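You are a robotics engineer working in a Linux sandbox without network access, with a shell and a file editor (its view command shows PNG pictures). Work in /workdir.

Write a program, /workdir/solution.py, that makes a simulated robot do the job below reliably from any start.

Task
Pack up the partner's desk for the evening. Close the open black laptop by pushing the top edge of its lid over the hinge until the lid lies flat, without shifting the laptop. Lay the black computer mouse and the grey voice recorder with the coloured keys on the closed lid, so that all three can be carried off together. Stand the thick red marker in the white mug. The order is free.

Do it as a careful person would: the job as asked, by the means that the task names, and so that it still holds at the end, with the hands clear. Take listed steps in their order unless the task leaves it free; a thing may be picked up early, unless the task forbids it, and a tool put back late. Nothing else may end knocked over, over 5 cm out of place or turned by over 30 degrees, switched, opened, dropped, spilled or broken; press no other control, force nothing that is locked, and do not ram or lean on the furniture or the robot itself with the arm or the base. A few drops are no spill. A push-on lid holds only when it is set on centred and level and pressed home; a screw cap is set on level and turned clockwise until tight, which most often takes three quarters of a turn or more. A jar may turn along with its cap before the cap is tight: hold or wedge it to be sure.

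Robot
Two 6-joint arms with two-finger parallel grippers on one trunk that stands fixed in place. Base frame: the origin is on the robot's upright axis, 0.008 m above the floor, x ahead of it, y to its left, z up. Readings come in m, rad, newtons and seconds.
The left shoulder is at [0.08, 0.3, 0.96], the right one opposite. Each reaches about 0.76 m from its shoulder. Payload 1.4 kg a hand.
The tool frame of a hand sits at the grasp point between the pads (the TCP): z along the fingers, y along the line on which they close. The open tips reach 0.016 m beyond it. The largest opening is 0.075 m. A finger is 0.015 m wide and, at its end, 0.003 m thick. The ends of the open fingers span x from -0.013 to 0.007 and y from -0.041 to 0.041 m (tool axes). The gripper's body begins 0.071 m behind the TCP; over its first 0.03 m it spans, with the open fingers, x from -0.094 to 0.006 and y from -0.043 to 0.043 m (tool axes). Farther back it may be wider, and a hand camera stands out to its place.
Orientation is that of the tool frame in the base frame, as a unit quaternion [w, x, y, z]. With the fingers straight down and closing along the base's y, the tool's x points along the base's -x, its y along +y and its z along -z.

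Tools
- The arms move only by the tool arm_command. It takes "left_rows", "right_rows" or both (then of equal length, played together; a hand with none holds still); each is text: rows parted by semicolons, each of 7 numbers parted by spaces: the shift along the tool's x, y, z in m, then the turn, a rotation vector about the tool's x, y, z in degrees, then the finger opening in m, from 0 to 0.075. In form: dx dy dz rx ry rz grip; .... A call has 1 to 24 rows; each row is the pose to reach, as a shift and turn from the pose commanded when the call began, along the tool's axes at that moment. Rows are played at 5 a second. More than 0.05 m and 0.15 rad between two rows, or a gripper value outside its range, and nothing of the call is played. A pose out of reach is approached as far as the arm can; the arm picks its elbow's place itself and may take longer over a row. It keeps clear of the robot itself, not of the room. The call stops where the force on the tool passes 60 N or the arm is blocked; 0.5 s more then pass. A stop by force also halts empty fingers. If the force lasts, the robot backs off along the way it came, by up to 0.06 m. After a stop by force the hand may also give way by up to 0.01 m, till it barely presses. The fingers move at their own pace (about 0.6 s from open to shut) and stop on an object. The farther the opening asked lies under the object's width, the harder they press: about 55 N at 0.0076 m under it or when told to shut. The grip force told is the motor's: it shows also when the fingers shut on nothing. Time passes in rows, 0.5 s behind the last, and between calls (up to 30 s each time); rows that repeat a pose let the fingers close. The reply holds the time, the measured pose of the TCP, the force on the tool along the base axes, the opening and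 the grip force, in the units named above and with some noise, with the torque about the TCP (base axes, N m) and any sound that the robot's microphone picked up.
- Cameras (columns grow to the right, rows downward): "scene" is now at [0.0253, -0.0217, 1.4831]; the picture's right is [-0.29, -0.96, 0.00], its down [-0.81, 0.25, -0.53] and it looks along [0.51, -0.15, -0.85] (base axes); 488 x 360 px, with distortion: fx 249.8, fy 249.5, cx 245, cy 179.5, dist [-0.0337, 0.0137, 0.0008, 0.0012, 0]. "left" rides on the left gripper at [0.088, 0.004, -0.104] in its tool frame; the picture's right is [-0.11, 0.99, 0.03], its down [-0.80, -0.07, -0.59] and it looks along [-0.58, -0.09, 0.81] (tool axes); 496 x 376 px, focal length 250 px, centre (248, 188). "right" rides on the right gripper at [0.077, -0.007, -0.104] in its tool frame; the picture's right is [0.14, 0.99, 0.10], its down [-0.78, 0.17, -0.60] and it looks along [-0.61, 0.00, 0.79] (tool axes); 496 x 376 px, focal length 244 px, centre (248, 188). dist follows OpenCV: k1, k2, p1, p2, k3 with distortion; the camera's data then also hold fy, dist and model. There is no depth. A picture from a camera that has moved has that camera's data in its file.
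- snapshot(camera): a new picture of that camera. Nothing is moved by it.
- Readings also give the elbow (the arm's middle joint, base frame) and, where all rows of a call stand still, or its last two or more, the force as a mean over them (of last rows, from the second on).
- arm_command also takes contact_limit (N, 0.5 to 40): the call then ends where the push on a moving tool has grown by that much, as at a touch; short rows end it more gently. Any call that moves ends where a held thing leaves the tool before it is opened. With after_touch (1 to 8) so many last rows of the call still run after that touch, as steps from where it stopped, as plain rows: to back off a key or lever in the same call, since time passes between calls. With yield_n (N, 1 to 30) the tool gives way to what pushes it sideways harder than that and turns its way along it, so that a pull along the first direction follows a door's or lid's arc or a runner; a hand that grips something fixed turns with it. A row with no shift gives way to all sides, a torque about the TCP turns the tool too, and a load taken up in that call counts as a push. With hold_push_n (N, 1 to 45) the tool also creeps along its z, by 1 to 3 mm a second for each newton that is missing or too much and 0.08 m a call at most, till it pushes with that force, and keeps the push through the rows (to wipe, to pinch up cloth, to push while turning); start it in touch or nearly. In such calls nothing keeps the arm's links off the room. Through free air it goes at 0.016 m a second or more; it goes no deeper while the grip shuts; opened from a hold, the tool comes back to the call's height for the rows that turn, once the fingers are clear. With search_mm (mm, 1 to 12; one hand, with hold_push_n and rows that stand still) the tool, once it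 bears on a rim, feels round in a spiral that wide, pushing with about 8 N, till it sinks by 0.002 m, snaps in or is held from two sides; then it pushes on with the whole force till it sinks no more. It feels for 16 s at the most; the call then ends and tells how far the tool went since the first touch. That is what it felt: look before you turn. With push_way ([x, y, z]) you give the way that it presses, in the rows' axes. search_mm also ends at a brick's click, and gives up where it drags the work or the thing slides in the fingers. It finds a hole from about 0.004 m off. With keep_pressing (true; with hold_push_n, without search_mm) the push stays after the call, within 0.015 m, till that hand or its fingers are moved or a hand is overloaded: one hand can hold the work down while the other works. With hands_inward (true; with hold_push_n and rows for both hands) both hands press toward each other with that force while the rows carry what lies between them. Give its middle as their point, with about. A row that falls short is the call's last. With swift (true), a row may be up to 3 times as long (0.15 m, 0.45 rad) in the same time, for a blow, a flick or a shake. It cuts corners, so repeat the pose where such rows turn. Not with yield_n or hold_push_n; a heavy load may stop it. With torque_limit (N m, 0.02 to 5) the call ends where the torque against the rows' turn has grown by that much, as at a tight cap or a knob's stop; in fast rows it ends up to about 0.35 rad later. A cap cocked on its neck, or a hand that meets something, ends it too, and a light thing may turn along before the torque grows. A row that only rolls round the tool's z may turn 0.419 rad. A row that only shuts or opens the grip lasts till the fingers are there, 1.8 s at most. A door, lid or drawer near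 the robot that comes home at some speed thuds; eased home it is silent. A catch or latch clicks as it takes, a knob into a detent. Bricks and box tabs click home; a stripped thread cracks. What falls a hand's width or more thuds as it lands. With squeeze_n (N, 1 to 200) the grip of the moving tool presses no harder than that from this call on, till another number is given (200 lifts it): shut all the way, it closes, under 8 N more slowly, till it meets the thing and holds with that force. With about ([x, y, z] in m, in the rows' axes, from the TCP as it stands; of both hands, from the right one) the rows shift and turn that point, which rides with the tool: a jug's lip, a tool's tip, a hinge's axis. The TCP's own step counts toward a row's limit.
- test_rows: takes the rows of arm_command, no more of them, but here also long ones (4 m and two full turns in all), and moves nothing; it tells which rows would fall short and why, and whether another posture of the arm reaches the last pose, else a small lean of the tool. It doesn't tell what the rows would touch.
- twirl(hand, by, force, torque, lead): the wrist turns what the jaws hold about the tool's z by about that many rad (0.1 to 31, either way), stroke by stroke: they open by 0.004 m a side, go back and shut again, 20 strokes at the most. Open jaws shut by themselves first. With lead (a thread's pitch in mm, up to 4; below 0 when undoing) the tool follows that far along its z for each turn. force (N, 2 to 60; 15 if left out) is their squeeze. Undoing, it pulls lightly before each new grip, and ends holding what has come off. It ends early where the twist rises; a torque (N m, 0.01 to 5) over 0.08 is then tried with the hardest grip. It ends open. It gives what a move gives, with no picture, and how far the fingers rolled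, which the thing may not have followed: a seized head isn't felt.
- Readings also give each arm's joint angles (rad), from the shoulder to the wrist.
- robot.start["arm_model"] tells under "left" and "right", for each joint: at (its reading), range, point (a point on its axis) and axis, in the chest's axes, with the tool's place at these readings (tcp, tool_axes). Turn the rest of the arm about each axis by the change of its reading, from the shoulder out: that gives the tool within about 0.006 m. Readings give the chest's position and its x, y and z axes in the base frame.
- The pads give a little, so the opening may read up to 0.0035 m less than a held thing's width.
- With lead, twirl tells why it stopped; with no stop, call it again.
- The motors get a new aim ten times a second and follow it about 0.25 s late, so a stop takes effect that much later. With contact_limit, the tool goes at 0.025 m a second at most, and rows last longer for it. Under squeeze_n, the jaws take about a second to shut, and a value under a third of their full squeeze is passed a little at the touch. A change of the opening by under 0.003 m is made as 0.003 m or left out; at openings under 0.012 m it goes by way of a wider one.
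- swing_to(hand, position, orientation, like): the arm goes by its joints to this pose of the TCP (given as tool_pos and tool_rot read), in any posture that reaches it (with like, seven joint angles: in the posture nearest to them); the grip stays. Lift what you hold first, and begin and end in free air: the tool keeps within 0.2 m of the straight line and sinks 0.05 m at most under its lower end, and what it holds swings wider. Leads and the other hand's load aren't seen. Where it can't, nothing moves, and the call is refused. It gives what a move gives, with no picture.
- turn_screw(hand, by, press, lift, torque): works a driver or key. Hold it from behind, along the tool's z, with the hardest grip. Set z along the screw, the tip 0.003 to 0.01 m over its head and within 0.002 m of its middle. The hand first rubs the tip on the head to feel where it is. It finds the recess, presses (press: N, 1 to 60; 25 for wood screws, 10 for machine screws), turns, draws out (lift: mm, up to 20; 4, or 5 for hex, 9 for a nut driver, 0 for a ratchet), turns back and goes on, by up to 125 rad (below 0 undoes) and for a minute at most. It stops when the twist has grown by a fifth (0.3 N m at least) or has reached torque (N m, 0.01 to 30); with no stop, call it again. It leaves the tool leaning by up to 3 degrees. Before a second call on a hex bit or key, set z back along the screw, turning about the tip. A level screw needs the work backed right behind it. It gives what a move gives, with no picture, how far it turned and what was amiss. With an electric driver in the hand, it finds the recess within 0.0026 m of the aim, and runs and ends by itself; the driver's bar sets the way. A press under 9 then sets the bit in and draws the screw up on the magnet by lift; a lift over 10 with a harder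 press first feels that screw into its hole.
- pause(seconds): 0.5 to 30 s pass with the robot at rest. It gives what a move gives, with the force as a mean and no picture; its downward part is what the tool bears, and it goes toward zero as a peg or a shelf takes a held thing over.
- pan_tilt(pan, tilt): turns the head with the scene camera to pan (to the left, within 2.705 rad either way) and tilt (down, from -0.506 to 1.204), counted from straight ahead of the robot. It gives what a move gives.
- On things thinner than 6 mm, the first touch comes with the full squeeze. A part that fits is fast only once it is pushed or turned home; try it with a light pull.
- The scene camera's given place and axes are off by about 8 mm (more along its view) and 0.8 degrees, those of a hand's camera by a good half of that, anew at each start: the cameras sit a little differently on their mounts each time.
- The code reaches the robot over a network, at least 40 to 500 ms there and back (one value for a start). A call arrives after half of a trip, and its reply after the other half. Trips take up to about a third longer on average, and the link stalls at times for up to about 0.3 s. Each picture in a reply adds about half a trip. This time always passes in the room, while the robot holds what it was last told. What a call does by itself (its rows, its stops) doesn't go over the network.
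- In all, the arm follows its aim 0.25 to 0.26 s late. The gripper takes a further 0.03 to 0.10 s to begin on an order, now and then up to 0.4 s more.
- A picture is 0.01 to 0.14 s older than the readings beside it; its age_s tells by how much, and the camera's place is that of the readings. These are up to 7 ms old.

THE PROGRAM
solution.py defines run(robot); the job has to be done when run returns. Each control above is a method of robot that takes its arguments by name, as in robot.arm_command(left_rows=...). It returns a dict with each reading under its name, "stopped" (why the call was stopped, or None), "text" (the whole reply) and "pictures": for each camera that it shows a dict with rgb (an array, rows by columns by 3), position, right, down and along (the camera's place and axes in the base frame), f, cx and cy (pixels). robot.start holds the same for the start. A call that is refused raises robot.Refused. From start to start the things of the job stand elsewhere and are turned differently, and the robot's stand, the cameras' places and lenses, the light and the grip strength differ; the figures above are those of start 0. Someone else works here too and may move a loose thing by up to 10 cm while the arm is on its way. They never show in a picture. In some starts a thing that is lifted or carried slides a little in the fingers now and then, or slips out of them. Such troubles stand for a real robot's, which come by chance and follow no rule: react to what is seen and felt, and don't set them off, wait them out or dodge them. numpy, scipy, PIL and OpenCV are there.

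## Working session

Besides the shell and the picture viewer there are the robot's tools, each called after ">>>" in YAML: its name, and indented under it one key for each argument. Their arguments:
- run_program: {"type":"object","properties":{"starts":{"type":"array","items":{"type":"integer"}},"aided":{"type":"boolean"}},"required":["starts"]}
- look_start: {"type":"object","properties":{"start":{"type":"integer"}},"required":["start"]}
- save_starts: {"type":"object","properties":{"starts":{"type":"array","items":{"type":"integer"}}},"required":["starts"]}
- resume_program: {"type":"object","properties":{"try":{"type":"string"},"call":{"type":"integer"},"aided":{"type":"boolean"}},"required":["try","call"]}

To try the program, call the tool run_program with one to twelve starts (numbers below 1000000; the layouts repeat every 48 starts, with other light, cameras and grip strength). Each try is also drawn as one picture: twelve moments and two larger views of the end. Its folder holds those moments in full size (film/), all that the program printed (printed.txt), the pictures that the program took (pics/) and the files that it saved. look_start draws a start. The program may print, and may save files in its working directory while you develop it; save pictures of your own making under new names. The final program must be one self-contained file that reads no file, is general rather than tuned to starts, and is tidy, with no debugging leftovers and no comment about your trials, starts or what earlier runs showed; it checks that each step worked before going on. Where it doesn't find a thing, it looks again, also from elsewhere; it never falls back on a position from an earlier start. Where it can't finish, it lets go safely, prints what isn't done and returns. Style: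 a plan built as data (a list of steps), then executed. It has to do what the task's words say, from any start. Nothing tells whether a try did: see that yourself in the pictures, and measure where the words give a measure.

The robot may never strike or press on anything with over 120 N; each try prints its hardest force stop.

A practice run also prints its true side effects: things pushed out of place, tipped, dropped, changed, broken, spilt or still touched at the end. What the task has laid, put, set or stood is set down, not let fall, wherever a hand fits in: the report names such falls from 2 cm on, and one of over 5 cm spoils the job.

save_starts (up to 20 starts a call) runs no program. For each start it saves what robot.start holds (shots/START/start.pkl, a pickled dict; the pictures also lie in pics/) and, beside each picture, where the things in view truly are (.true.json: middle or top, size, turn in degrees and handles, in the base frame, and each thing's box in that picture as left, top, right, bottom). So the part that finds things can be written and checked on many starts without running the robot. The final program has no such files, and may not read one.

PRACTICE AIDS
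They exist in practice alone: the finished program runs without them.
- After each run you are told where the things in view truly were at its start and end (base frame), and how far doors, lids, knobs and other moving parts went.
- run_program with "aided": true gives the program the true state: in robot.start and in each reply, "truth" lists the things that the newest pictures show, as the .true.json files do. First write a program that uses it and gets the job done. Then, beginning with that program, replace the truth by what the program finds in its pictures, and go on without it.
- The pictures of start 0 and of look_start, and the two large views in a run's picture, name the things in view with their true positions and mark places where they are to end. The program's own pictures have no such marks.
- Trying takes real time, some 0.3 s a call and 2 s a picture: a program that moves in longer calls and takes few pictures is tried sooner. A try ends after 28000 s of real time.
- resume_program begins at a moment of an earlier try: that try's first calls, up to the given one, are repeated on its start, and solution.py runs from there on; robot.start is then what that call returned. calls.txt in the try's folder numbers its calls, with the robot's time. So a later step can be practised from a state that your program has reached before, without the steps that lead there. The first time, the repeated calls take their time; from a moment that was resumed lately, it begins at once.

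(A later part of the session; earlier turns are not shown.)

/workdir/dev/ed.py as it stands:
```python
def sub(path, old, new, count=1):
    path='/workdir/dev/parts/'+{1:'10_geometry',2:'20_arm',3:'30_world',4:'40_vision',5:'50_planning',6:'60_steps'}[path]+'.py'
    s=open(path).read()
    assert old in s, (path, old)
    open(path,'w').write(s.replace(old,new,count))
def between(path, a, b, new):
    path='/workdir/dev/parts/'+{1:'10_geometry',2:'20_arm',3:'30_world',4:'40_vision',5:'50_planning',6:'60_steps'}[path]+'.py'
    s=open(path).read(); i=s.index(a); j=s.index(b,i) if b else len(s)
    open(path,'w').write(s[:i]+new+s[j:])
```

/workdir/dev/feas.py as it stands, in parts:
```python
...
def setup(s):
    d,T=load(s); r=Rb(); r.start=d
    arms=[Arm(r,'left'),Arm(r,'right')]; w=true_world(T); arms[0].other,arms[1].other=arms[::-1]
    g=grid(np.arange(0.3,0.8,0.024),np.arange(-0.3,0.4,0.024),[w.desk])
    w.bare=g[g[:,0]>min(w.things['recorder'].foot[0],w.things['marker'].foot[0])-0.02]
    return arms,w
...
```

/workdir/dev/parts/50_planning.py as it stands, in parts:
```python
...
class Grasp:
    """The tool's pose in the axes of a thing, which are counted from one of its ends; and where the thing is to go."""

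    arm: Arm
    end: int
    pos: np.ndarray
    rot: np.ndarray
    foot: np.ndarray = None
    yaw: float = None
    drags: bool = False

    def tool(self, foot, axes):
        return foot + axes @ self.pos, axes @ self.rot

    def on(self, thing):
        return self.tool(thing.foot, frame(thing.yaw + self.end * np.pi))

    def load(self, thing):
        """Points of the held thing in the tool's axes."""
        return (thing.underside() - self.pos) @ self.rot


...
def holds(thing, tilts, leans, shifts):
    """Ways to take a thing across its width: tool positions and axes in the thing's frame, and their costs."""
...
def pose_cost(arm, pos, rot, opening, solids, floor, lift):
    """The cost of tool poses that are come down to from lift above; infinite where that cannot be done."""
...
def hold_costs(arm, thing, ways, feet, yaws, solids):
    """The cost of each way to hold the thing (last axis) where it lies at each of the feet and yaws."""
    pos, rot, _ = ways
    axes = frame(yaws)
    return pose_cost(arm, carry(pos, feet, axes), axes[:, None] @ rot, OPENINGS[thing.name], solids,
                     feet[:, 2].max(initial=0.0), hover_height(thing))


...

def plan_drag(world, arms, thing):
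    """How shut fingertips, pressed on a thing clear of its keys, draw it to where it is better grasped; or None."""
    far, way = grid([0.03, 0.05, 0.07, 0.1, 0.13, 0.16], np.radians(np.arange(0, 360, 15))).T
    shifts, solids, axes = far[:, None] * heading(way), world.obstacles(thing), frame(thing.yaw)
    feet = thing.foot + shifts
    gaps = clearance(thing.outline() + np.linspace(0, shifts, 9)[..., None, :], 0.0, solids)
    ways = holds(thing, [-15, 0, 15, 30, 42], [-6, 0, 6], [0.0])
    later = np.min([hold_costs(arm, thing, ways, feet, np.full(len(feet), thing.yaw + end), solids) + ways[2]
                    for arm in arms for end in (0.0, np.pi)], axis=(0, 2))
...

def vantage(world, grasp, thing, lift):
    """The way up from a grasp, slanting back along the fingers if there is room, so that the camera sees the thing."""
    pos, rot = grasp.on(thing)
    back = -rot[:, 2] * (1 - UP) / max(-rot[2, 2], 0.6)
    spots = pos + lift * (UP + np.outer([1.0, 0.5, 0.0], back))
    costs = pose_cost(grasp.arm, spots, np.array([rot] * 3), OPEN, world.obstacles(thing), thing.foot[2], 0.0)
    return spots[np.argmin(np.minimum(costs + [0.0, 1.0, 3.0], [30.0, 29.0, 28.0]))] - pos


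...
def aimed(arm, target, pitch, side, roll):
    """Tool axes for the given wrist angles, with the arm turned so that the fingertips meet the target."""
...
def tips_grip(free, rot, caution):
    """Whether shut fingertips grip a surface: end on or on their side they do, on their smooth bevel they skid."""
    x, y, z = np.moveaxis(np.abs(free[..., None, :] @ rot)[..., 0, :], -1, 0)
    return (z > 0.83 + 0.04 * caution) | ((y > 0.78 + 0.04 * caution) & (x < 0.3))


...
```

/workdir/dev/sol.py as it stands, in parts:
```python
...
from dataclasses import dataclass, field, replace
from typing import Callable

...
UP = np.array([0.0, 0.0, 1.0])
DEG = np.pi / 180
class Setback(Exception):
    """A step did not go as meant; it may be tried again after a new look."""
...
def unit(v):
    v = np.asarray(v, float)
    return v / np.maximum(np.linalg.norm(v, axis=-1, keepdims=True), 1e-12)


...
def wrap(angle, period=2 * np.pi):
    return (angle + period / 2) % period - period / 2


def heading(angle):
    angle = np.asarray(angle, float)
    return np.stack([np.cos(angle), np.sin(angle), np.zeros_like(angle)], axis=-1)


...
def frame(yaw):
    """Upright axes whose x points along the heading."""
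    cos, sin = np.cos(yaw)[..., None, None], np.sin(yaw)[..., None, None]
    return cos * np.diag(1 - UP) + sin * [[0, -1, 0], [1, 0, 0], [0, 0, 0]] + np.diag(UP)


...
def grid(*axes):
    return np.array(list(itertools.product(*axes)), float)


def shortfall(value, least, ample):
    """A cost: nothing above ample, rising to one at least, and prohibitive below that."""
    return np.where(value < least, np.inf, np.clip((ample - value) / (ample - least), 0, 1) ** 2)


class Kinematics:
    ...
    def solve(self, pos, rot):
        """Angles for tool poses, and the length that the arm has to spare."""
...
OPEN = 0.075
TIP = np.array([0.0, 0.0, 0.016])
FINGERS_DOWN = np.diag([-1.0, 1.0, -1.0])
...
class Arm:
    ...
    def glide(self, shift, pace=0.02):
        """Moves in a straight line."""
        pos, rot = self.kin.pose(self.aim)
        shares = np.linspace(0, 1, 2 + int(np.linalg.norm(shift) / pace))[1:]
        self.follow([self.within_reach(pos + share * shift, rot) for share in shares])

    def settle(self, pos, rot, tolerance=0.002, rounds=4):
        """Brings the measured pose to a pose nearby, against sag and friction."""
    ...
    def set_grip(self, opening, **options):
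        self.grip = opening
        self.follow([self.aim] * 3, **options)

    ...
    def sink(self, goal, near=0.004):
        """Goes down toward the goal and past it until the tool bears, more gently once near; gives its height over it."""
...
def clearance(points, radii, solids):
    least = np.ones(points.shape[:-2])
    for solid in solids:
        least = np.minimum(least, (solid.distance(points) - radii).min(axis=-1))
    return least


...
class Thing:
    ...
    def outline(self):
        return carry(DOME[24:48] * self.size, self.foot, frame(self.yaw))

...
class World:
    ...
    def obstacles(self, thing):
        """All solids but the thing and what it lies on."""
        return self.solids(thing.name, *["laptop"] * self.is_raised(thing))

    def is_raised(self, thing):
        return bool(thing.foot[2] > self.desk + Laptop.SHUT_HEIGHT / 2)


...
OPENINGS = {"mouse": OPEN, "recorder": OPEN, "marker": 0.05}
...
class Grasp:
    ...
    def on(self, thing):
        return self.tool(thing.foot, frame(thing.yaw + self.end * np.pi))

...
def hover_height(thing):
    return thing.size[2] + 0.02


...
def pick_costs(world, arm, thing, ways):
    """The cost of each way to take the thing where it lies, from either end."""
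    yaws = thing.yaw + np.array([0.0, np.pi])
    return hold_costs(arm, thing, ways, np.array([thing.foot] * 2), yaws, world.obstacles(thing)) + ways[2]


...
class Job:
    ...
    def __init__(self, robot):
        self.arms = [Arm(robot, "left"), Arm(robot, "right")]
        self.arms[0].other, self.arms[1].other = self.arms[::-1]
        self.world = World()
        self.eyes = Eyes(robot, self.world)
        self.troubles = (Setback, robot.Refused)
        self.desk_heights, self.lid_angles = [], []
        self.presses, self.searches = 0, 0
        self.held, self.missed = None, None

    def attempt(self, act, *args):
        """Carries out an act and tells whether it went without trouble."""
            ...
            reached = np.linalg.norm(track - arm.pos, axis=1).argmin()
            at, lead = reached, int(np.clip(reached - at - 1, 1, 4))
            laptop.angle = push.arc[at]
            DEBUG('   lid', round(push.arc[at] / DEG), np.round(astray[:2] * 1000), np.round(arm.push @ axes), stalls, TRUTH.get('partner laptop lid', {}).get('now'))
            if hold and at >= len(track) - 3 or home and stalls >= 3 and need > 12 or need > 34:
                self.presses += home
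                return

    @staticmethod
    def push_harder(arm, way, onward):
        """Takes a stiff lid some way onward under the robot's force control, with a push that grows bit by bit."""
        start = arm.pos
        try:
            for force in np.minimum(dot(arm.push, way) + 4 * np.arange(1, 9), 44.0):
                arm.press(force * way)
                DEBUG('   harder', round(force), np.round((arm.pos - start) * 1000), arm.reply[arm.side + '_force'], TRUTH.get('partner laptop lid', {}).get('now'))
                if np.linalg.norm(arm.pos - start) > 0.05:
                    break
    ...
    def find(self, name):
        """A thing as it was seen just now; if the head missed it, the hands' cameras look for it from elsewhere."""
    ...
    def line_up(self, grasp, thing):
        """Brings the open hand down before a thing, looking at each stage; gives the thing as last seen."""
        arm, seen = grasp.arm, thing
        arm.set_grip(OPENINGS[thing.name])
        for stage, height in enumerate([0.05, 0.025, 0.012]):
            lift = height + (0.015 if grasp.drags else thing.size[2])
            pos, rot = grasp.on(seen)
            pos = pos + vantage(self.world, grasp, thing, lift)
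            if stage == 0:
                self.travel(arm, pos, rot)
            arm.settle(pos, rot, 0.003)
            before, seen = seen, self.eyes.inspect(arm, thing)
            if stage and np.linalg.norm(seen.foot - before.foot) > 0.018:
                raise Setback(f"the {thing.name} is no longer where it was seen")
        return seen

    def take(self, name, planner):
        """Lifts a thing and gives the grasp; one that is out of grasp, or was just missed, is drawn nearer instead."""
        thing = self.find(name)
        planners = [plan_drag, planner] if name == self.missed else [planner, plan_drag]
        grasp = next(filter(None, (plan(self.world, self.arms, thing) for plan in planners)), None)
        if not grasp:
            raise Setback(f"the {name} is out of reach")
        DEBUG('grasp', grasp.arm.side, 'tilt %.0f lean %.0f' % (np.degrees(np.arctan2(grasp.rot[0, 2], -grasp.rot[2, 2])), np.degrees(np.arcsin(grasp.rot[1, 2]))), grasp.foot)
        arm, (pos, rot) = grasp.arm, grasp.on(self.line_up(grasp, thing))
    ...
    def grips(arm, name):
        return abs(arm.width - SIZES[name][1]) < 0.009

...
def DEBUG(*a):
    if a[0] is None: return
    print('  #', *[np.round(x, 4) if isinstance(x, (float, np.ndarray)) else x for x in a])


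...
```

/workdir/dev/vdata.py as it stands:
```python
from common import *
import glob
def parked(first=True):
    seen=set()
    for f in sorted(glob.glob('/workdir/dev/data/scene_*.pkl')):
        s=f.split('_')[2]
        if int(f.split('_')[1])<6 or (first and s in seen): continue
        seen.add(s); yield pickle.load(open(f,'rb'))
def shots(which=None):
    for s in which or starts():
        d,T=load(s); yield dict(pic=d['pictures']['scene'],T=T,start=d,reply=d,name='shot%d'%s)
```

```bash
cd /workdir/dev && cat parts/40_vision.py; cat tail.py; cat build.py; cat feas.py
```

```text
# ---------------------------------------------------------------- seeing


def ramp(value, low, high):
    return np.clip((value - low) / (high - low), 0, 1)


class View:
    """A picture with its camera, corrected by a shift and a turn; its colours are scaled so that the desk is white."""

    def __init__(self, picture, correction, desk, zoom):
        self.axes = turn(correction[3:]) @ [picture[name] for name in ("right", "down", "along")]
        self.origin = picture["position"] - correction[:3] @ self.axes
        self.focus = zoom * np.array([picture["f"], picture.get("fy", picture["f"])])
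        self.centre = zoom * np.array([picture["cx"], picture["cy"]]) - 0.5
        self.distortion = picture.get("dist", np.zeros(5))
        rgb = cv2.resize(picture["rgb"].astype(np.float32), None, fx=zoom, fy=zoom)
        self.extent = np.array(rgb.shape[1::-1])
        desk_points = grid(np.arange(0.36, 0.9, 0.012), np.arange(-0.6, 0.6, 0.012), [desk])
        colours = self.sample(rgb, desk_points[self.shows(desk_points)])
        if len(colours) < 20:
            raise Setback("the desk is not in view")
        ranked = colours[np.argsort(colours.sum(axis=1))]
        rgb /= np.maximum(np.median(ranked[len(ranked) // 2:], axis=0), 1)
        red, green, blue = np.moveaxis(rgb, -1, 0)
        self.light, self.tint = rgb.mean(axis=-1), np.ptp(rgb, axis=-1)
        self.colours = {"dark": ramp(rgb.max(axis=-1), 0.82, 0.32) * ramp(self.tint, 0.26, 0.13),
                        "red": ramp((red - np.maximum(green, blue)) / (red + 0.2), 0.08, 0.4),
                        "blue": ramp(np.minimum(blue - red, 4 * (green - red)) / (blue + 0.2), 0.06, 0.35)}
        self.taken = np.zeros(self.light.shape, bool)
        self.contrasts = {}
        self.close = False

    def project(self, points):
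        local = (points - self.origin) @ self.axes.T
        flat = np.clip(local[..., :2] / np.maximum(local[..., 2:], 0.005), -3, 3)
        k1, k2, p1, p2, k3 = self.distortion
        square, skew = dot(flat, flat)[..., None], np.array([p2, p1])
        swell = 1 + square * (k1 + square * (k2 + square * k3)) + 2 * (flat @ skew)[..., None]
        return self.centre + self.focus * (flat * swell + square * skew)

    def shows(self, points):
        pixels = self.project(points)
        return ((pixels >= 0) & (pixels <= self.extent - 1)).all(axis=-1)

    def sample(self, image, points):
        pixels = np.clip(np.rint(self.project(points)).astype(int), 0, self.extent - 1)
        return image[pixels[..., 1], pixels[..., 0]]

    def scale(self, point):
        """Pixels for each metre at the point."""
        return self.focus[0] / max(dot(point - self.origin, self.axes[2]), 0.05)

    def mask(self, parts, border=0):
        """The window of the picture that convex parts appear in, and their mask within it."""
        hulls = [cv2.convexHull(np.int32(16 * self.project(points)))[:, 0] for points in parts]
        corners = np.vstack(hulls) // 16
        low = np.clip(corners.min(axis=0) - border, 0, self.extent - 1)
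        high = np.clip(corners.max(axis=0) + border + 2, low + 1, self.extent)
        mask = np.zeros((high - low)[::-1], np.float32)
        for hull in hulls:
            cv2.fillConvexPoly(mask, hull - 16 * low.astype(np.int32), 1.0, shift=4)
        return np.s_[low[1]:high[1], low[0]:high[0]], mask

    def contrast(self, colour, blur):
        if (colour, blur) not in self.contrasts:
            self.contrasts[colour, blur] = self.colours[colour] - cv2.GaussianBlur(self.colours[colour], (0, 0), blur)
        return self.contrasts[colour, blur]

    def evidence(self, thing, blur):
        """For each patch of the thing, how much its colour stands out along its outline."""
        masks = {colour: self.mask(parts) for colour, parts in thing.patches(self.close).items()}
        return np.array([np.vdot(self.contrast(colour, blur)[window], mask) for colour, (window, mask) in masks.items()])

    def ideal(self, thing, blur):
        """The evidence that a perfect picture would give."""
        masks = [self.mask(parts, 3 * blur)[1] for parts in thing.patches(self.close).values()]
        ideals = np.array([np.vdot(mask - cv2.GaussianBlur(mask, (0, 0), blur), mask) for mask in masks])
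        return np.maximum(ideals, 0.2 * ideals.max() + 1)

    def fit(self, guess, doubts, blurs, trust=0.003, starts=None):
        """Varies a guess along the rows of doubts until its outline fits; gives it and how well each patch does."""
        doubts = doubts[doubts.any(axis=1)]
        change = np.zeros(len(doubts))
        for blur in blurs:
            ideal = self.ideal(guess.varied(change @ doubts), blur)

            def misfit(trial):
                return trust * dot(trial, trial) - np.mean(self.evidence(guess.varied(trial @ doubts), blur) / ideal)

            if starts is not None and blur == blurs[0]:
                change = min(starts[:, :len(doubts)], key=misfit)
            simplex = change + np.eye(len(doubts) + 1, len(doubts), -1) * blur / blurs[0]
            change = minimize(misfit, change, method="Nelder-Mead",
                              options={"initial_simplex": simplex, "xatol": 0.02, "fatol": np.inf, "maxfev": 250}).x
        thing = guess.varied(change @ doubts)
        return thing, self.evidence(thing, blur) / ideal

    def blank(self, solids):
        """Takes solids that are accounted for out of the search for other things."""
        window, mask = self.mask([solid.corners(0.005) for solid in solids])
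        self.colours["dark"][window] *= 1 - mask
        self.taken[window] |= mask > 0
        self.contrasts = {}

    def emboss(self, lid):
        """Lets whatever breaks the evenness of the shut lid count as dark, so that black shows on black."""
        window, mask = self.mask([lid.corners(-0.016 * (1 - UP))])
        if mask.any():
            edges = ndimage.gaussian_gradient_magnitude(np.log(self.light[window] + 0.15), 2.0)
            relief = ramp(edges / max(np.median(edges[mask > 0]), 0.002), 2.0, 4.0) * mask
            self.colours["dark"][window] += ndimage.minimum_filter(ndimage.maximum_filter(relief, 9), 15)
            self.contrasts = {}

    def best_fit(self, guesses, doubts, blurs, count=3):
        ranked = sorted(guesses, key=lambda guess: -self.evidence(guess, blurs[0]).min())
        fits = [self.fit(guess, np.diag(doubts), blurs) for guess in ranked[:count]]
        return max(((thing, qualities.min()) for thing, qualities in fits), key=lambda fit: fit[1], default=(None, 0.0))


CELL = 0.004
LEAST_QUALITY = {"mouse": 0.17, "recorder": 0.03, "marker": 0.22}


def desk_map(height):
    """A grid of points at a height, over all that lies ahead of the robot and near enough to be worked on."""
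    return np.stack(np.broadcast_arrays(np.arange(0.24, 0.92, CELL)[:, None], np.arange(-0.7, 0.7, CELL), height), axis=-1)


def peaks(scores, points, least, count):
    tops = (scores == ndimage.maximum_filter(scores, 9)) & (scores > least)
    return points[tops][np.argsort(-scores[tops])[:count]]


def find_laptop(view, desk, known):
    """Fits the laptop's outline where it was last seen, or else wherever the picture is dark; None if it fits nowhere."""
    old, old_quality = None, 0.0
    if known:
        guesses = [Laptop(np.r_[known.foot[:2], desk], known.yaw, angle) for angle in np.radians(np.arange(0, 121, 6))]
        old, old_quality = view.best_fit(guesses, [0.01, 0.01, 0.0, 0.04, 0.1], [12, 4], 3)
        DEBUG('   cand laptop known', old_quality, old.angle / DEG)
        if old_quality > 0.45:
            return old
    points = desk_map(desk)
    dark = ndimage.gaussian_filter(view.sample(view.colours["dark"], points), 0.1 / CELL, mode="constant")
    guesses = [Laptop(foot, yaw, angle) for foot in points[::10, ::10][dark[::10, ::10] > 0.25]
               for yaw, angle in grid(np.arange(18) * np.pi / 9, np.radians([60, 100] + [0, 30] * bool(known)))]
    laptop, quality = view.best_fit(guesses, [0.03, 0.03, 0.0, 0.2, 0.3], [24, 10, 4], 6)
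    DEBUG('   cand laptop', quality)
    if quality > max(0.37, old_quality + 0.08):
        return replace(laptop, yaw=known.yaw + wrap(laptop.yaw - known.yaw, np.pi)) if known and laptop.looks_shut else laptop
    return old if old_quality > 0.22 else None


def remoteness(world, name, points):
    """A penalty for places far from where the thing was last known to be."""
    if name not in world.things:
        return 0.0
    return 0.1 * ramp(np.linalg.norm((points - world.things[name].foot)[..., :2], axis=-1), 0.05, 0.35)


def find_thing(view, world, name):
    """Fits a thing round the blobs of its colour, on the desk or the shut lid; gives the best fit or None."""
    size = np.array(SIZES[name])
    colour, patch = list(PATCHES[name].items())[-1]
    middle = (patch.min(axis=0) + patch.max(axis=0)) / 2 * size
    points = desk_map(world.desk + middle[2])
    on_laptop = world.laptop.margin(points) > 0
    points[on_laptop] += Laptop.SHUT_HEIGHT * UP
    blobs, spread = view.sample(view.colours[colour], points), np.ptp(patch * size, axis=0).max() / 4 / CELL
    blobs = ndimage.gaussian_filter(blobs, spread) - ndimage.gaussian_filter(blobs, 2 * spread)
    blur = max(round(0.6 * spread * CELL * view.scale(points.mean(axis=(0, 1)))), 5)
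    best, best_quality = None, LEAST_QUALITY[name]
    for spot in peaks(blobs * view.shows(points) * (world.laptop.looks_shut | ~on_laptop), points, 0.02, 8):
        guesses = [Thing(name, spot - frame(yaw) @ middle, yaw, size) for yaw in np.arange(30) * np.pi / 15]
        thing, quality = view.best_fit(guesses, [0.012, 0.012, 0.0, 0.2, 0.1 * (name == "mouse")], [blur, 4, 3], 1)
        ring = carry(CIRCLE * (thing.size / 2 + 0.025), thing.foot + thing.size * UP / 2, frame(thing.yaw))
        quality -= np.mean(view.sample(view.colours[colour], ring) ** 3) + max(abs(thing.size[0] / size[0] - 1) - 0.1, 0)
        quality *= view.shows(thing.patches(False)[colour][0]).all() * (1 - 5 * remoteness(world, name, thing.foot))
        DEBUG('   cand', name, round(quality, 2), np.round(thing.foot[:2], 2)) if quality > 0.5 * LEAST_QUALITY[name] else None
        if quality > best_quality:
            best, best_quality = thing, quality
    return best


def find_mug(view, world, name="mug"):
    """Finds the mug by its light rim round a smooth, shaded opening, and its handle as a line beside it."""
    size = np.array(SIZES[name])
    points = desk_map(world.desk + size[2])
    light = np.log(cv2.GaussianBlur(view.light, (0, 0), 1.0) + 0.05)

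    def rim_score(middles):
        rim, wall, well = (middles[..., None, :] + CIRCLE * (size[0] / 2 - inset) for inset in (0.002, 0.009, 0.02))
        steps = np.tanh((view.sample(light, rim) - view.sample(light, wall)) / 0.09)
        shades = view.sample(light, well)
        plain = (shades > -1.0) & (np.abs(shades - np.roll(shades, 1, axis=-1)) < 0.09) & (view.sample(view.tint, well) < 0.15)
        plain |= view.sample(view.colours["red"], well) > 0.1
        return steps.mean(axis=-1) * ramp(plain.mean(axis=-1), 0.2, 0.75) - 3 * remoteness(world, name, middles)

    spots = peaks(rim_score(points) * ~view.sample(view.taken, points), points, 0.15, 6)
    spots = spots[:, None] + grid(*[np.linspace(-CELL, CELL, 9)] * 2, [0.0])
    scores = rim_score(spots)
    DEBUG('   cand mug', np.round(np.sort(scores.max(axis=1, initial=0))[::-1][:2], 2))
    if scores.max(initial=0.0) < 0.62:
        return None
    foot = spots.reshape(-1, 3)[scores.argmax()] - size * UP
    yaws, bend = np.radians(np.arange(0, 360, 10)), np.linspace(-1.2, 1.2, 13)
    handle = np.column_stack([0.04 + 0.031 * np.cos(bend), 0 * bend, 0.05 + 0.031 * np.sin(bend)])
    edges = np.minimum(ndimage.gaussian_gradient_magnitude(light, 1.0), 0.03)
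    clean = ndimage.maximum_filter(np.maximum(view.tint / 0.2, view.colours["dark"] / 0.8), 9) < 1
    marks = view.sample(cv2.GaussianBlur(edges, (0, 0), 2.0) * clean, carry(handle, foot, frame(yaws)))
    return Thing(name, foot, yaws[np.sqrt(marks).sum(axis=1).argmax()], size)


def find_marker(view, world, name):
    """The marker where it lies, or else, if there is red within the mug's rim, upright in the mug."""
    mug = world.things.get("mug")
    if mug:
        opening = mug.foot + mug.size * UP + np.vstack([CIRCLE * radius for radius in np.linspace(0.005, 0.034, 8)])
        DEBUG('   red in mug', view.sample(view.colours["red"], opening).mean())
        if view.sample(view.colours["red"], opening).mean() > 0.02:
            return upright_marker(mug)
    return find_thing(view, world, name)


def find_bare(view, world):
    """Spots well inside the parts of the desk that hold nothing but the small things of the job."""
    points = desk_map(world.desk)
    plain = ((view.light > 0.6) & (ndimage.gaussian_gradient_magnitude(view.light, 2.5) < 0.009)
             & (cv2.GaussianBlur(view.tint, (0, 0), 2.5) < 0.12))
    labels = ndimage.label(ndimage.binary_erosion(view.sample(plain, points) & view.shows(points), iterations=2))[0]
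    beside_any, beside_small = (clearance(points[..., None, :], 0.0, world.solids(*without)[1:]) < 0.04
                                for without in ((), ("laptop", "mug")))
    bare = np.isin(labels, labels[beside_any & (labels > 0)]) | beside_small
    room = CELL * ndimage.distance_transform_edt(ndimage.binary_closing(bare, iterations=4))
    return points[::6, ::6][room[::6, ::6] > 0.035]


def find_tip(view, colour, root, tip, doubt):
    """Where, on its own level, the tip of a rod of that colour is seen; None if it is not near where it should be."""
    points = tip + doubt * grid(*[np.linspace(-1.2, 1.2, 101)] * 2, [0.0]).reshape(101, 101, 3)
    labels, count = ndimage.label(view.sample(view.colours[colour], points) > 0.42)
    if not count:
        return None
    points = points[labels == np.bincount(labels[labels > 0]).argmax()]
    to_root, to_tip = root - view.origin, tip - view.origin
    reach = points @ unit(to_tip - to_root * to_tip[2] / to_root[2])
    seen = points[reach > reach.max() - 0.009].mean(axis=0)
    return seen if np.linalg.norm(seen - tip) < doubt and len(points) > 100 else None


FINDERS = {"recorder": find_thing, "mug": find_mug, "marker": find_marker, "mouse": find_thing}


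class Eyes:
    """Finds the things with the head's camera and looks closer with those of the hands."""

    GLANCES = [(0.0, 0.95), (0.3, 0.8), (-0.3, 0.8)]

    def __init__(self, robot, world):
        self.robot, self.world, self.glance = robot, world, None
        self.sightings = {camera: [] for camera in robot.start["pictures"]}
        self.corrections = {camera: np.zeros(6) for camera in self.sightings}
        self.head = None

    def look(self, camera, glance=GLANCES[0]):
        if camera == "scene" and glance != self.glance:
            self.robot.pan_tilt(pan=glance[0], tilt=glance[1])
            self.glance = glance
        picture = self.robot.snapshot(camera=camera)["pictures"][camera]
        return View(picture, self.corrections[camera], self.world.desk, 2 if camera == "scene" else 1)

    def survey(self):
        """Brings the world up to date; what is missed is looked for again with the head turned."""
        world = self.world
        world.unseen = {"laptop", *SIZES}
        for glance in self.GLANCES:
            view = self.look("scene", glance)
            laptop = find_laptop(view, world.desk, world.laptop)
            if not laptop:
                continue
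            if "laptop" in world.unseen:
                world.laptop, self.head, first_view = laptop, view.origin, view
                world.unseen.remove("laptop")
            view.blank(laptop.solids())
            if laptop.looks_shut:
                view.emboss(laptop.solids()[1])
            for name, find in FINDERS.items():
                thing = find(view, world, name)
                if thing and name in world.unseen:
                    world.things[name] = thing
                    world.unseen.remove(name)
                if name in world.things:
                    view.blank((thing or world.things[name]).solids()[:1])
            if not world.unseen:
                break
        if "laptop" in world.unseen:
            raise Setback("the laptop is not to be seen")
        world.bare = find_bare(first_view, world)
        DEBUG('survey', REPORT(world))

    def calibrate(self, camera, arm):
        """Corrects a camera's place on its mount so that it sees the arm's shut fingertips where they are read."""
        view, tip = self.look(camera), arm.pos + arm.rot @ TIP
        seen = find_tip(view, "dark", arm.pos - 0.004 * arm.rot[:, 0], tip, 0.042 if camera == "scene" else 0.014)
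        DEBUG('tip', camera, arm.side, None if seen is None else np.round((seen - tip) * 1000, 1))
        if seen is None:
            return
        old = self.corrections[camera]
        self.sightings[camera].append([(view.axes @ (tip - view.origin) - old[:3]) @ turn(old[3:]),
                                       unit(view.axes @ (seen - view.origin))])
        places, rays = np.swapaxes(self.sightings[camera], 0, 1)
        doubts = np.array([0.006, 0.006, 0.01, 0.01, 0.01, 0.01])

        def misfit(change):
            shift, swing = np.split(change * doubts, 2)
            return np.r_[(unit(places @ turn(swing).T + shift) - rays).ravel() / 0.004, change]

        self.corrections[camera] = doubts * least_squares(misfit, np.zeros(6)).x

    def inspect(self, arm, thing):
        """The thing where the arm has to go for it: as the hand's camera sees it, allowing for the arm's own errors."""
        view, steps = self.look(arm.side), np.linspace(-3, 3, 9)
        view.close = not self.world.is_raised(thing)
        doubts = np.diag([0.0, 0.0, 0.0, 0.09, 0.04 * (thing.name == "mouse")])
        doubts[:3, :3] = np.linalg.cholesky(0.01 * np.linalg.inv(arm.stiffness) + np.diag(1 - UP) * 0.004 ** 2).T
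        seen, qualities = view.fit(thing, doubts, [12, 7, 4], 0.008, grid(steps, steps, steps, [0.0], [0.0]))
        DEBUG('inspect', thing.name, np.round(qualities, 2), np.round((seen.foot - thing.foot) * 1000, 1), round((seen.yaw - thing.yaw) / DEG, 1), REPORT(World(things={thing.name: seen}, unseen=set())))
        DEBUG(NOTE(view, thing, seen))
        if qualities.sum() < 0.14 * np.sqrt(len(qualities)) or np.linalg.norm(seen.foot - thing.foot) > 0.04:
            raise Setback(f"the {thing.name} is no longer where it was seen")
        return seen

    def search(self, arm, name):
        """Looks for a thing from a raised hand, whose view is lined up by the things that the head sees, too."""
        world, view = self.world, self.look(arm.side)
        fingers = [Solid(arm.pos + arm.rot @ [-0.003, 0.0, z], arm.rot, np.array([0.01, thickness + 0.004, 0.01]))
                   for z, _, thickness in FINGER]
        view.blank(world.laptop.solids() + fingers)
        found = {other: find(view, world, other) for other, find in FINDERS.items()}
        shifts = [world.things[other].foot - thing.foot for other, thing in found.items()
                  if thing and other not in world.unseen]
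        shifts = [shift * (1 - UP) for shift in shifts if np.linalg.norm(shift) < 0.06] or [np.zeros(3)]
        DEBUG('search', name, found[name] and REPORT(World(things={name: found[name]}, unseen=set())), np.round(np.array(shifts) * 1000).tolist())
        if found[name]:
            world.things[name] = replace(found[name], foot=found[name].foot + np.median(shifts, axis=0))
            world.unseen.remove(name)


def DEBUG(*a):
    if a[0] is None: return
    print('  #', *[np.round(x, 4) if isinstance(x, (float, np.ndarray)) else x for x in a])


TRUTH = {}


def NOTE(view, thing, seen):
    import os
    if os.path.exists('vdata.py'): return
    im = np.ascontiguousarray(LAST['rgb']).copy()
    for t, col in ((thing, (0, 120, 255)), (seen, (0, 255, 0))):
        for parts in t.patches(view.close).values():
            for p in parts: cv2.polylines(im, [cv2.convexHull(np.int32(view.project(p) * 16))], True, col, 1, cv2.LINE_AA, 4)
    cv2.imwrite('fit_%03d_%s.jpg' % (LAST['call'], thing.name), im[..., ::-1])


LAST = {}


def REPORT(world):
    if 'partner laptop' not in TRUTH or 'partner laptop lid' not in TRUTH:
        return ' '.join('%s(%d,%d,%d|%d)' % (n[:3], *np.round(t.foot * 1000), t.yaw / DEG) for n, t in {**({'laptop': world.laptop} if world.laptop else {}), **world.things}.items()) + (' a%.1f' % (world.laptop.angle / DEG) if world.laptop else '') + ' unseen %s' % world.unseen * bool(world.unseen)
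    w, out = true_world(TRUTH), []
    if world.laptop:
        out.append('L(%d,%d,%d|%.0f a%.1f/%.1f)' % (*np.round((world.laptop.foot - w.laptop.foot) * 1000), wrap(world.laptop.yaw - w.laptop.yaw) / DEG, world.laptop.angle / DEG, w.laptop.angle / DEG))
    for n, t in world.things.items():
        if n in w.things:
            out.append('%s(%d,%d,%d|%.0f)' % (n[:3], *np.round((t.foot - w.things[n].foot) * 1000), wrap(t.yaw - w.things[n].yaw, np.pi * (1 + (n == 'mug'))) / DEG))
    return ' '.join(out) + ' unseen %s' % world.unseen * bool(world.unseen)


_run = run


def run(robot):
    import pickle, traceback
    for c in ('left', 'right', 'scene'):
        if c not in robot.start['pictures']: robot.start['pictures'][c] = robot.snapshot(camera=c)['pictures'][c]
    log = [('start', {}, robot.start)]
    TRUTH.clear()
    TRUTH.update({t['name']: t for t in robot.start.get('truth', [])})

    class Logged:
        Refused, start = robot.Refused, robot.start

        def __getattr__(self, name):
            def call(**kw):
                reply = getattr(robot, name)(**kw)
                log.append((name, kw, reply))
                TRUTH.update({t['name']: t for t in reply.get('truth', [])})
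                extra = [l for l in reply['text'].splitlines() if not l.startswith(('left_', 'right_', 'left joints', 'right joints', 'chest', 'head', 'time', 'taken', 'truth', 'stops so'))]
                if name == 'snapshot': LAST.update(rgb=reply['pictures'][kw['camera']]['rgb'], call=len(log) - 1); DEBUG('   snap', len(log) - 1, kw['camera'])
                elif extra and name != 'test_rows': DEBUG('call', len(log) - 1, extra)
                return reply
            return call
    import io, contextlib, sys
    buf = io.StringIO()
    try:
        with contextlib.redirect_stdout(buf):
            try:
                _run(Logged())
            except Exception:
                print(traceback.format_exc()[-900:])
    finally:
        open('debug.txt', 'w').write(buf.getvalue())
        print(''.join(l for l in buf.getvalue().splitlines(True) if not l.startswith('  #')), end='')
        pickle.dump(log, open('log.pkl', 'wb'))


def true_world(T):
    desk = T['mug']['foot_top_z'][0] if 'mug' in T else T['partner laptop']['foot_top_z'][0]
    w = World(desk)
    t = T['partner laptop']
    w.laptop = Laptop(np.array([*t['centre'][:2], desk]), (t['yaw'] - 90) * DEG, T['partner laptop lid']['now'] * DEG)
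    for n, k in [('mouse', 'computer mouse'), ('recorder', 'voice recorder'), ('marker', 'marker'), ('mug', 'mug')]:
        if k not in T: continue
        t = T[k]; foot = np.array([*t['centre'][:2], t['foot_top_z'][0]]); yaw = t['yaw'] * DEG; size = np.array(SIZES[n])
        if n in ('mouse', 'recorder'): yaw += np.pi / 2; size = np.array(t['size'])[[1, 0, 2]]
        if n == 'mug': foot = foot - 0.019 * heading(yaw)
        w.things[n] = Thing(n, foot, yaw, size)
    return w
import glob,sys,re
mode=sys.argv[1] if len(sys.argv)>1 else 'dev'
src=''.join(open(f).read() for f in sorted(glob.glob('/workdir/dev/parts/*.py')))
if mode=='final':
    src=''.join(l for l in src.splitlines(True) if not l.strip().startswith('DEBUG('))
    open('/workdir/solution.py','w').write(src)
else:
    src+=open('/workdir/dev/tail.py').read()
    open('/workdir/dev/sol.py','w').write(src)
    for extra in sys.argv[2:]: src+=open(extra).read()
    open('/workdir/solution.py','w').write(src)
from common import *
import sol,time,sys
from sol import *
class Rb: pass
def setup(s):
    d,T=load(s); r=Rb(); r.start=d
    arms=[Arm(r,'left'),Arm(r,'right')]; w=true_world(T); arms[0].other,arms[1].other=arms[::-1]
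    g=grid(np.arange(0.3,0.8,0.024),np.arange(-0.3,0.4,0.024),[w.desk])
    w.bare=g[g[:,0]>min(w.things['recorder'].foot[0],w.things['marker'].foot[0])-0.02]
    return arms,w
def desc(g):
    z=g.rot[:,2]; return '%s t%.0f l%.0f'%(g.arm.side[0],np.degrees(np.arctan2(z[0],-z[2])),np.degrees(np.arcsin(z[1])))
if __name__=='__main__':
  out=[]
  sol.DEBUG=lambda *a: out.append(' '.join('%.1f'%x if np.ndim(x)==0 else str(x) for x in a[1:2]+a[(2 if a[0].startswith('drag') else 9):] if not isinstance(x,str)))
  for s in [int(a) for a in sys.argv[1:]] or starts():
    arms,w=setup(s); t=time.time(); out.clear()
    for a in arms:
        path=route(World(),a,a.rest); gaps=clearance(*a.spheres(path,OPEN),w.solids()[1:]); out.append('%d/%d'%(gaps[0]*1000,gaps.min()*1000))
    w.laptop.angle=0
    for n in ['recorder','mouse','marker']:
        for i in range(4):
            try: g=(plan_marker_grasp if n=='marker' else plan_transfer)(w,arms,w.things[n]) or plan_drag(w,arms,w.things[n])
            except Setback as e: out.append(str(e)); break
            if g.drags: w.things[n]=replace(w.things[n],foot=g.foot); out.append(n[:3]+' DRAG'); continue
            if n=='marker': out.append('mar '+desc(g)); break
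            w.things[n]=replace(w.things[n],foot=g.foot,yaw=g.yaw)
            out.append(n[:3]+' '+desc(g)+(' |' if g.foot[2]>w.desk+0.01 else ' RELAY'))
            if g.foot[2]>w.desk+0.01: break
    print(s,'%.0fs'%(time.time()-t),' '.join(out),flush=True)
```

```bash
cd /workdir/dev && cp -r parts parts_bak_033 && cat ed.py && cat trk.py && python3 - <<'EOF'
from ed import *
sub(5, '''    """The tool's pose in the axes of a thing, which are counted from one of its ends; and where the thing is to go."""
''', '''    """The tool's pose in the axes of a thing, which are counted from one of its ends; and where the thing is to go.

    The thing is lifted unless the grasp drags it, and is between the fingers unless they press on its top.
    """
''')
sub(5, '''    drags: bool = False
''', '''    drags: bool = False
    on_top: bool = False
''')
src=open('parts/50_planning.py').read()
a=src.index('def plan_drag('); b=src.index('def vantage(')
new='''def top_touches(arm, thing, shift):
    """Tool poses with the shut fingertips on a thing, just past its crest or clear of its keys; and their costs."""
    axes = frame(thing.yaw)
    share = [0.22, 0.0, 1.0] if thing.name == "recorder" else UP - [0.14, 0.08, 0.0] * unit(shift @ axes)
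    spot = thing.foot + axes @ (thing.size * share)
    pitch, side, roll = grid(np.radians(np.arange(10, 91, 2.5)), [-0.4, 0.0, 0.4], np.linspace(-1.6, 1.6, 9)).T
    rot = aimed(arm, spot, pitch, side, roll)
    return spot - rot @ TIP, rot, 6 * ~tips_grip(UP, rot, 1) - pitch + side ** 2 + 0.05 * roll ** 2


def end_nips(thing):
    """Tool poses in which a flat hand has one end of a thing between its fingers, askew if need be; and their costs."""
    yaw, twist, tilt, short = grid(thing.yaw + np.array([0.0, np.pi]), np.radians(np.arange(-40, 41, 5)),
                                   np.radians(np.arange(30, 61, 2.5)), [0.0, 0.01, 0.02]).T
    rot = Rotation.from_euler("ZY", np.column_stack([yaw + twist, -tilt])).as_matrix() @ FINGERS_DOWN
    spots = thing.foot + thing.size * UP / 2 - short[:, None] * heading(yaw)
    return spots - rot @ TIP, rot, (twist / 0.3) ** 2 + (short / 0.02) ** 2


def plan_drag(world, arms, thing, on_top):
    """How a hand draws a thing along to where it is better grasped, by its top or else by its end; or None."""
    far, way = grid([0.03, 0.05, 0.07, 0.1, 0.13, 0.16], np.radians(np.arange(0, 360, 15))).T
    shifts, solids, axes = far[:, None] * heading(way), world.obstacles(thing), frame(thing.yaw)
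    feet = thing.foot + shifts
    gaps = clearance(thing.outline() + np.linspace(0, shifts, 9)[..., None, :], 0.0, solids)
    ways = holds(thing, [-15, 0, 15, 30, 42], [-6, 0, 6], [0.0])
    later = np.min([hold_costs(arm, thing, ways, feet, np.full(len(feet), thing.yaw + end), solids) + ways[2]
                    for arm in arms for end in (0.0, np.pi)], axis=(0, 2))
    reach = np.min([np.linalg.norm(feet - arm.kin.base, axis=1) for arm in arms], axis=0)
    costs = np.minimum(later, 8.0) + 8 * far + 16 * np.maximum(reach - 0.55, 0)
    costs += 4 * shortfall(gaps[1:].min(axis=0), min(gaps[0, 0], 0.004) - 0.001, 0.025)
    if not world.is_raised(thing):
        costs += 20 * (np.linalg.norm(feet[:, None] - world.bare, axis=-1).min(axis=1, initial=1.0) > 0.03)
    for shift in shifts[np.argsort(costs)[:min(np.isfinite(costs).sum(), 20)]]:
        options = []
        for arm in arms:
            pos, rot, cost = top_touches(arm, thing, shift) if on_top else end_nips(thing)
            cost += np.max([pose_cost(arm, pos + share * shift, rot, 0.0 if on_top else OPEN, solids, thing.foot[2], 0.03)
                            for share in (0.0, 0.5, 1.0)], axis=0)
            options.append((cost.min(), arm, pos[cost.argmin()], rot[cost.argmin()]))
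        cost, arm, pos, rot = min(options, key=lambda option: option[0])
        if np.isfinite(cost):
            DEBUG('drag cost', cost, costs.min(), 'pitch', round(np.arcsin(-rot[2, 2]) / DEG), 'shift', np.round(shift[:2] * 1000), 'twist', round(np.arcsin((axes.T @ rot)[0, 1]) / DEG), on_top)
            return Grasp(arm, 0, (pos - thing.foot) @ axes, axes.T @ rot, thing.foot + shift, drags=True, on_top=on_top)
    return None


'''
open('parts/50_planning.py','w').write(src[:a]+new+src[b:])
EOF
python3 trk.py 029_start33 mouse 2>&1 | head -20
```

```text
def sub(path, old, new, count=1):
    path='/workdir/dev/parts/'+{1:'10_geometry',2:'20_arm',3:'30_world',4:'40_vision',5:'50_planning',6:'60_steps'}[path]+'.py'
    s=open(path).read()
    assert old in s, (path, old)
    open(path,'w').write(s.replace(old,new,count))
def between(path, a, b, new):
    path='/workdir/dev/parts/'+{1:'10_geometry',2:'20_arm',3:'30_world',4:'40_vision',5:'50_planning',6:'60_steps'}[path]+'.py'
    s=open(path).read(); i=s.index(a); j=s.index(b,i) if b else len(s)
    open(path,'w').write(s[:i]+new+s[j:])
import pickle,numpy as np,sys
log=pickle.load(open('/workdir/runs/%s/log.pkl'%sys.argv[1],'rb')); last=None; thr=float(sys.argv[3]) if len(sys.argv)>3 else 0.003
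for i,(n,kw,r) in enumerate(log):
    for t in r.get('truth',[]):
        if t['name']=={'mouse':'computer mouse','recorder':'voice recorder','laptop':'partner laptop'}.get(sys.argv[2],sys.argv[2]):
            c=np.array(t['centre'])
            if last is None or np.linalg.norm(c-last)>thr:
                side='left' if 'left_rows' in kw else 'right'
                print(i,np.round(c*1000).astype(int),round(t['yaw']),side[0],np.round(np.array(r.get(side+'_tool_pos',[0]))*1000).astype(int)); last=c
0 [724  98 772] 130 r [ 306 -303  884]
196 [719 100 772] 130 l [555 153 768]
219 [722  97 772] 130 l [728 105 806]
220 [718  96 772] 130 l [549 158 769]
246 [713  97 772] 129 l [554 145 768]
268 [707  98 772] 127 l [543 148 769]
293 [708  93 772] 127 l [537 152 768]
403 [707  89 772] 129 l [542 150 766]
424 [702  89 772] 130 l [536 145 767]
447 [693  93 772] 130 l [534 140 766]
467 [695  90 772] 130 l [702  96 802]
468 [690  90 772] 131 l [522 148 766]
493 [682  91 772] 132 l [516 146 766]
```

```bash
cd /workdir/dev && python3 - <<'EOF'
from ed import *
sub(6, '''        self.presses, self.searches = 0, 0
        self.held, self.missed = None, None
''', '''        self.presses, self.searches = 0, 0
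        self.held, self.missed = None, None
        self.by_top = True
''')
sub(6, '''lift = height + (0.015 if grasp.drags else thing.size[2])''', '''lift = height + (0.015 if grasp.on_top else thing.size[2])''')
between(6, '    def take(self', '    @staticmethod\n    def grips', '''    def choose_grasp(self, thing, planner):
        """The planner's grasp; or a drag, of each kind in turn, for a thing that is out of grasp or was just missed."""
        drags = [partial(plan_drag, on_top=on_top) for on_top in (self.by_top, not self.by_top)]
        for plan in drags + [planner] if thing.name == self.missed else [planner] + drags:
            grasp = plan(self.world, self.arms, thing)
            if grasp:
                self.by_top = not grasp.on_top
                DEBUG('grasp', grasp.arm.side, 'tilt %.0f lean %.0f' % (np.degrees(np.arctan2(grasp.rot[0, 2], -grasp.rot[2, 2])), np.degrees(np.arcsin(grasp.rot[1, 2]))), grasp.foot)
                return grasp
        raise Setback(f"the {thing.name} is out of reach")

    @staticmethod
    def drag(grasp, thing):
        arm, shift = grasp.arm, grasp.foot - thing.foot
        arm.glide(np.linalg.solve(arm.stiffness, -3.0 * UP) if grasp.on_top else 0.012 * UP)
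        arm.glide(shift + 0.018 * unit(shift), pace=0.008)
        if not grasp.on_top:
            arm.sink(arm.pos)
            arm.set_grip(OPEN)
        arm.glide(0.06 * UP)

    def take(self, name, planner):
        """Lifts a thing and gives the grasp; gives None if the thing was only drawn nearer."""
        thing = self.find(name)
        grasp = self.choose_grasp(thing, planner)
        arm, (pos, rot) = grasp.arm, grasp.on(self.line_up(grasp, thing))
        if grasp.on_top:
            arm.set_grip(0.0)
        arm.settle(pos + (0.018 if grasp.on_top else thing.size[2] + 0.004) * UP, rot, 0.0015, 3)
        self.missed = None if grasp.drags else name
        height = arm.sink(pos)
        DEBUG('down', height)
        if height > 0.017 or grasp.on_top and height < -0.6 * thing.size[2]:
            raise Setback(f"the fingers did not come down on the {name} as meant")
        arm.set_grip(0.0)
        DEBUG('grip', arm.width, np.round((arm.pos - pos) * 1000, 1))
        if grasp.drags:
            return self.drag(grasp, thing)
        if not self.grips(arm, name):
            arm.set_grip(OPENINGS[name])
            arm.glide(hover_height(thing) * UP)
            raise Setback(f"the fingers did not close on the sides of the {name}")
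        self.held, self.missed = (grasp, thing), None
        arm.glide(0.04 * UP, pace=0.01)
        return grasp

''')
sub(1, 'from typing import Callable', 'from functools import partial\nfrom typing import Callable')
EOF
python3 build.py dev
cat > tug_map.py <<'EOF'
from feas import *
import sol
sol.DEBUG=lambda *a: out.append(a)
out=[]
for s in [33, 5]:
    arms,w=setup(s); w.laptop.angle=0
    print(s,'lens',arms[0].lens.round(3), 'desk', w.desk)
    m=w.things['mouse']; d=m.foot-arms[0].kin.base; az=np.arctan2(d[1],d[0])
    print('r',np.hypot(*d[:2]),'rel',wrap(m.yaw-az,np.pi)/DEG)
    for r in [0.62,0.64,0.66,0.68,0.70,0.72]:
        row=[]
        for rel in [0,20,40,60,90,-60,-40,-20]:
            t=replace(m,foot=np.r_[(arms[0].kin.base+r*heading(az))[:2],m.foot[2]],yaw=az+rel*DEG); w.things['mouse']=t
            g=np.isfinite(pick_costs(w,arms[0],t,holds(t,np.arange(-30,50,7.5),[-6,0,6],[0.0])).min())
            out.clear(); a=plan_drag(w,arms,t,True); ca='%d'%out[0][4] if a else '-'
            out.clear(); b=plan_drag(w,arms,t,False); cb='%d/%d'%(out[0][4],out[0][8]) if b else '-'
            row.append('%s %2s %-7s'%('G' if g else ' ',ca,cb))
        print(r,'|'.join(row))
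EOF
python3 tug_map.py
```

```text
33 lens [ 0.081  0.011 -0.106] desk 0.752
r 0.6940461079784253 rel 56.92064553696994
0.62 G 62 42/-25 |G 62 50/-10 |G 62 50/10  |  62 43/40  |  33 35/40  |  33 40/-40 |G 62 48/-20 |G 62 45/0   
0.64 G 33 48/0   |G 33 48/0   |G 62 48/10  |  33 37/15  |  33 37/40  |  33 40/-20 |G 33 42/0   |G 33 48/0   
0.66 G 33 48/-5  |  33 47/5   |  33 40/0   |  33 37/20  |  33 -      |  33 40/-35 |  33 40/-15 |G 33 45/-5  
0.68   33 45/0   |  33 48/10  |  33 40/5   |  33 38/25  |  33 -      |  33 -      |  33 42/-35 |  33 42/-15 
0.7   33 45/-5  |  33 38/-10 |  33 35/10  |  33 35/30  |  33 -      |  33 -      |  33 -      |  33 37/-15 
0.72   30 -      |  30 -      |  30 -      |  30 -      |  32 -      |  33 -      |  32 -      |  32 -      
5 lens [ 0.085  0.007 -0.107] desk 0.754
r 0.6608770536189013 rel 39.583852520656336
0.62 G 63 53/5   |G 63 50/0   |G 63 50/5   |  63 48/5   |  63 48/20  |  63 45/-25 |G 63 50/-10 |G 63 42/-5  
0.64 G 32 50/-5  |G 32 50/0   |  32 50/15  |  34 45/10  |  34 45/20  |  34 42/-35 |  34 48/-20 |G 34 45/-10 
0.66 G 34 48/-5  |G 34 48/5   |  34 48/15  |  34 42/10  |  34 42/40  |  34 -      |  34 40/-30 |G 34 40/-10 
0.68   32 45/0   |  32 45/5   |  34 45/25  |  34 42/40  |  34 37/40  |  34 40/-35 |  32 40/-15 |  32 42/-15 
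0.7   32 45/-5  |  30 45/20  |  32 43/25  |  32 37/20  |  32 -      |  32 -      |  32 37/-25 |  32 37/-5  
0.72   28 40/5   |  25 37/30  |  28 37/40  |  30 -      |  25 -      |  27 -      |  30 38/-30 |  30 37/-10 
```

>>> resume_program:
  try: "029_start33"
  call: 178
  aided: true

```text
start 33: the program ran to its end; ended at 679 s after 278 calls; force stops 0; side effects: none; picture: runs/034_start33/film.png
truly, at the start (base frame, m): partner laptop lid middle [0.479, -0.266, 0.889], turned to 105.0 degrees (shut 0.0, open 105.0); computer mouse middle [0.724, 0.098, 0.772], turned 130.0 degrees; partner laptop middle [0.628, -0.235, 0.759], turned 102.0 degrees; voice recorder middle [0.549, 0.128, 0.763], turned -90.0 degrees; marker middle [0.532, 0.271, 0.761], turned -36.0 degrees; mug middle [0.735, 0.224, 0.799], turned -107.0 degrees; voice recorder play key middle [0.501, 0.128, 0.775], slid to -0.0 (shut 0.0, open 0.002); voice recorder stop key middle [0.523, 0.128, 0.775], slid to -0.0 (shut 0.0, open 0.002); voice recorder record key middle [0.545, 0.128, 0.775], slid to -0.0 (shut 0.0, open 0.002); partner laptop print key middle [0.555, -0.097, 0.766], slid to -0.0 (shut 0.0, open 0.002)
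truly, at the end (base frame, m): partner laptop lid middle [0.627, -0.233, 0.773], turned to -0.0 degrees (shut 0.0, open 105.0); computer mouse middle [0.604, -0.17, 0.796], turned 95.0 degrees; partner laptop middle [0.626, -0.234, 0.759], turned 102.0 degrees; voice recorder middle [0.647, -0.316, 0.787], turned -70.0 degrees; marker middle [0.751, 0.248, 0.821], turned 60.0 degrees; mug middle [0.74, 0.222, 0.799], turned -107.0 degrees; voice recorder play key middle [0.603, -0.333, 0.8], slid to -0.0 (shut 0.0, open 0.002)
truly, parts that move: partner laptop lid turns from 0 (shut) to 105 (open) degrees: 105 at the start, -0 to 105 on the way, -0 at the end; voice recorder play key slides from 0 (shut) to 2 (open) mm: -0 at the start, -0 to -0 on the way, -0 at the end; voice recorder stop key slides from 0 (shut) to 2 (open) mm: -0 at the start, -0 to -0 on the way, -0 at the end; voice recorder record key slides from 0 (shut) to 2 (open) mm: -0 at the start, -0 to -0 on the way, -0 at the end; partner laptop print key slides from 0 (shut) to 2 (open) mm: -0 at the start, -0 to -0 on the way, -0 at the end
Setback: the fingers did not come down on the mouse as meant
Setback: the fingers did not come down on the mouse as meant
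The desk is packed up.
```

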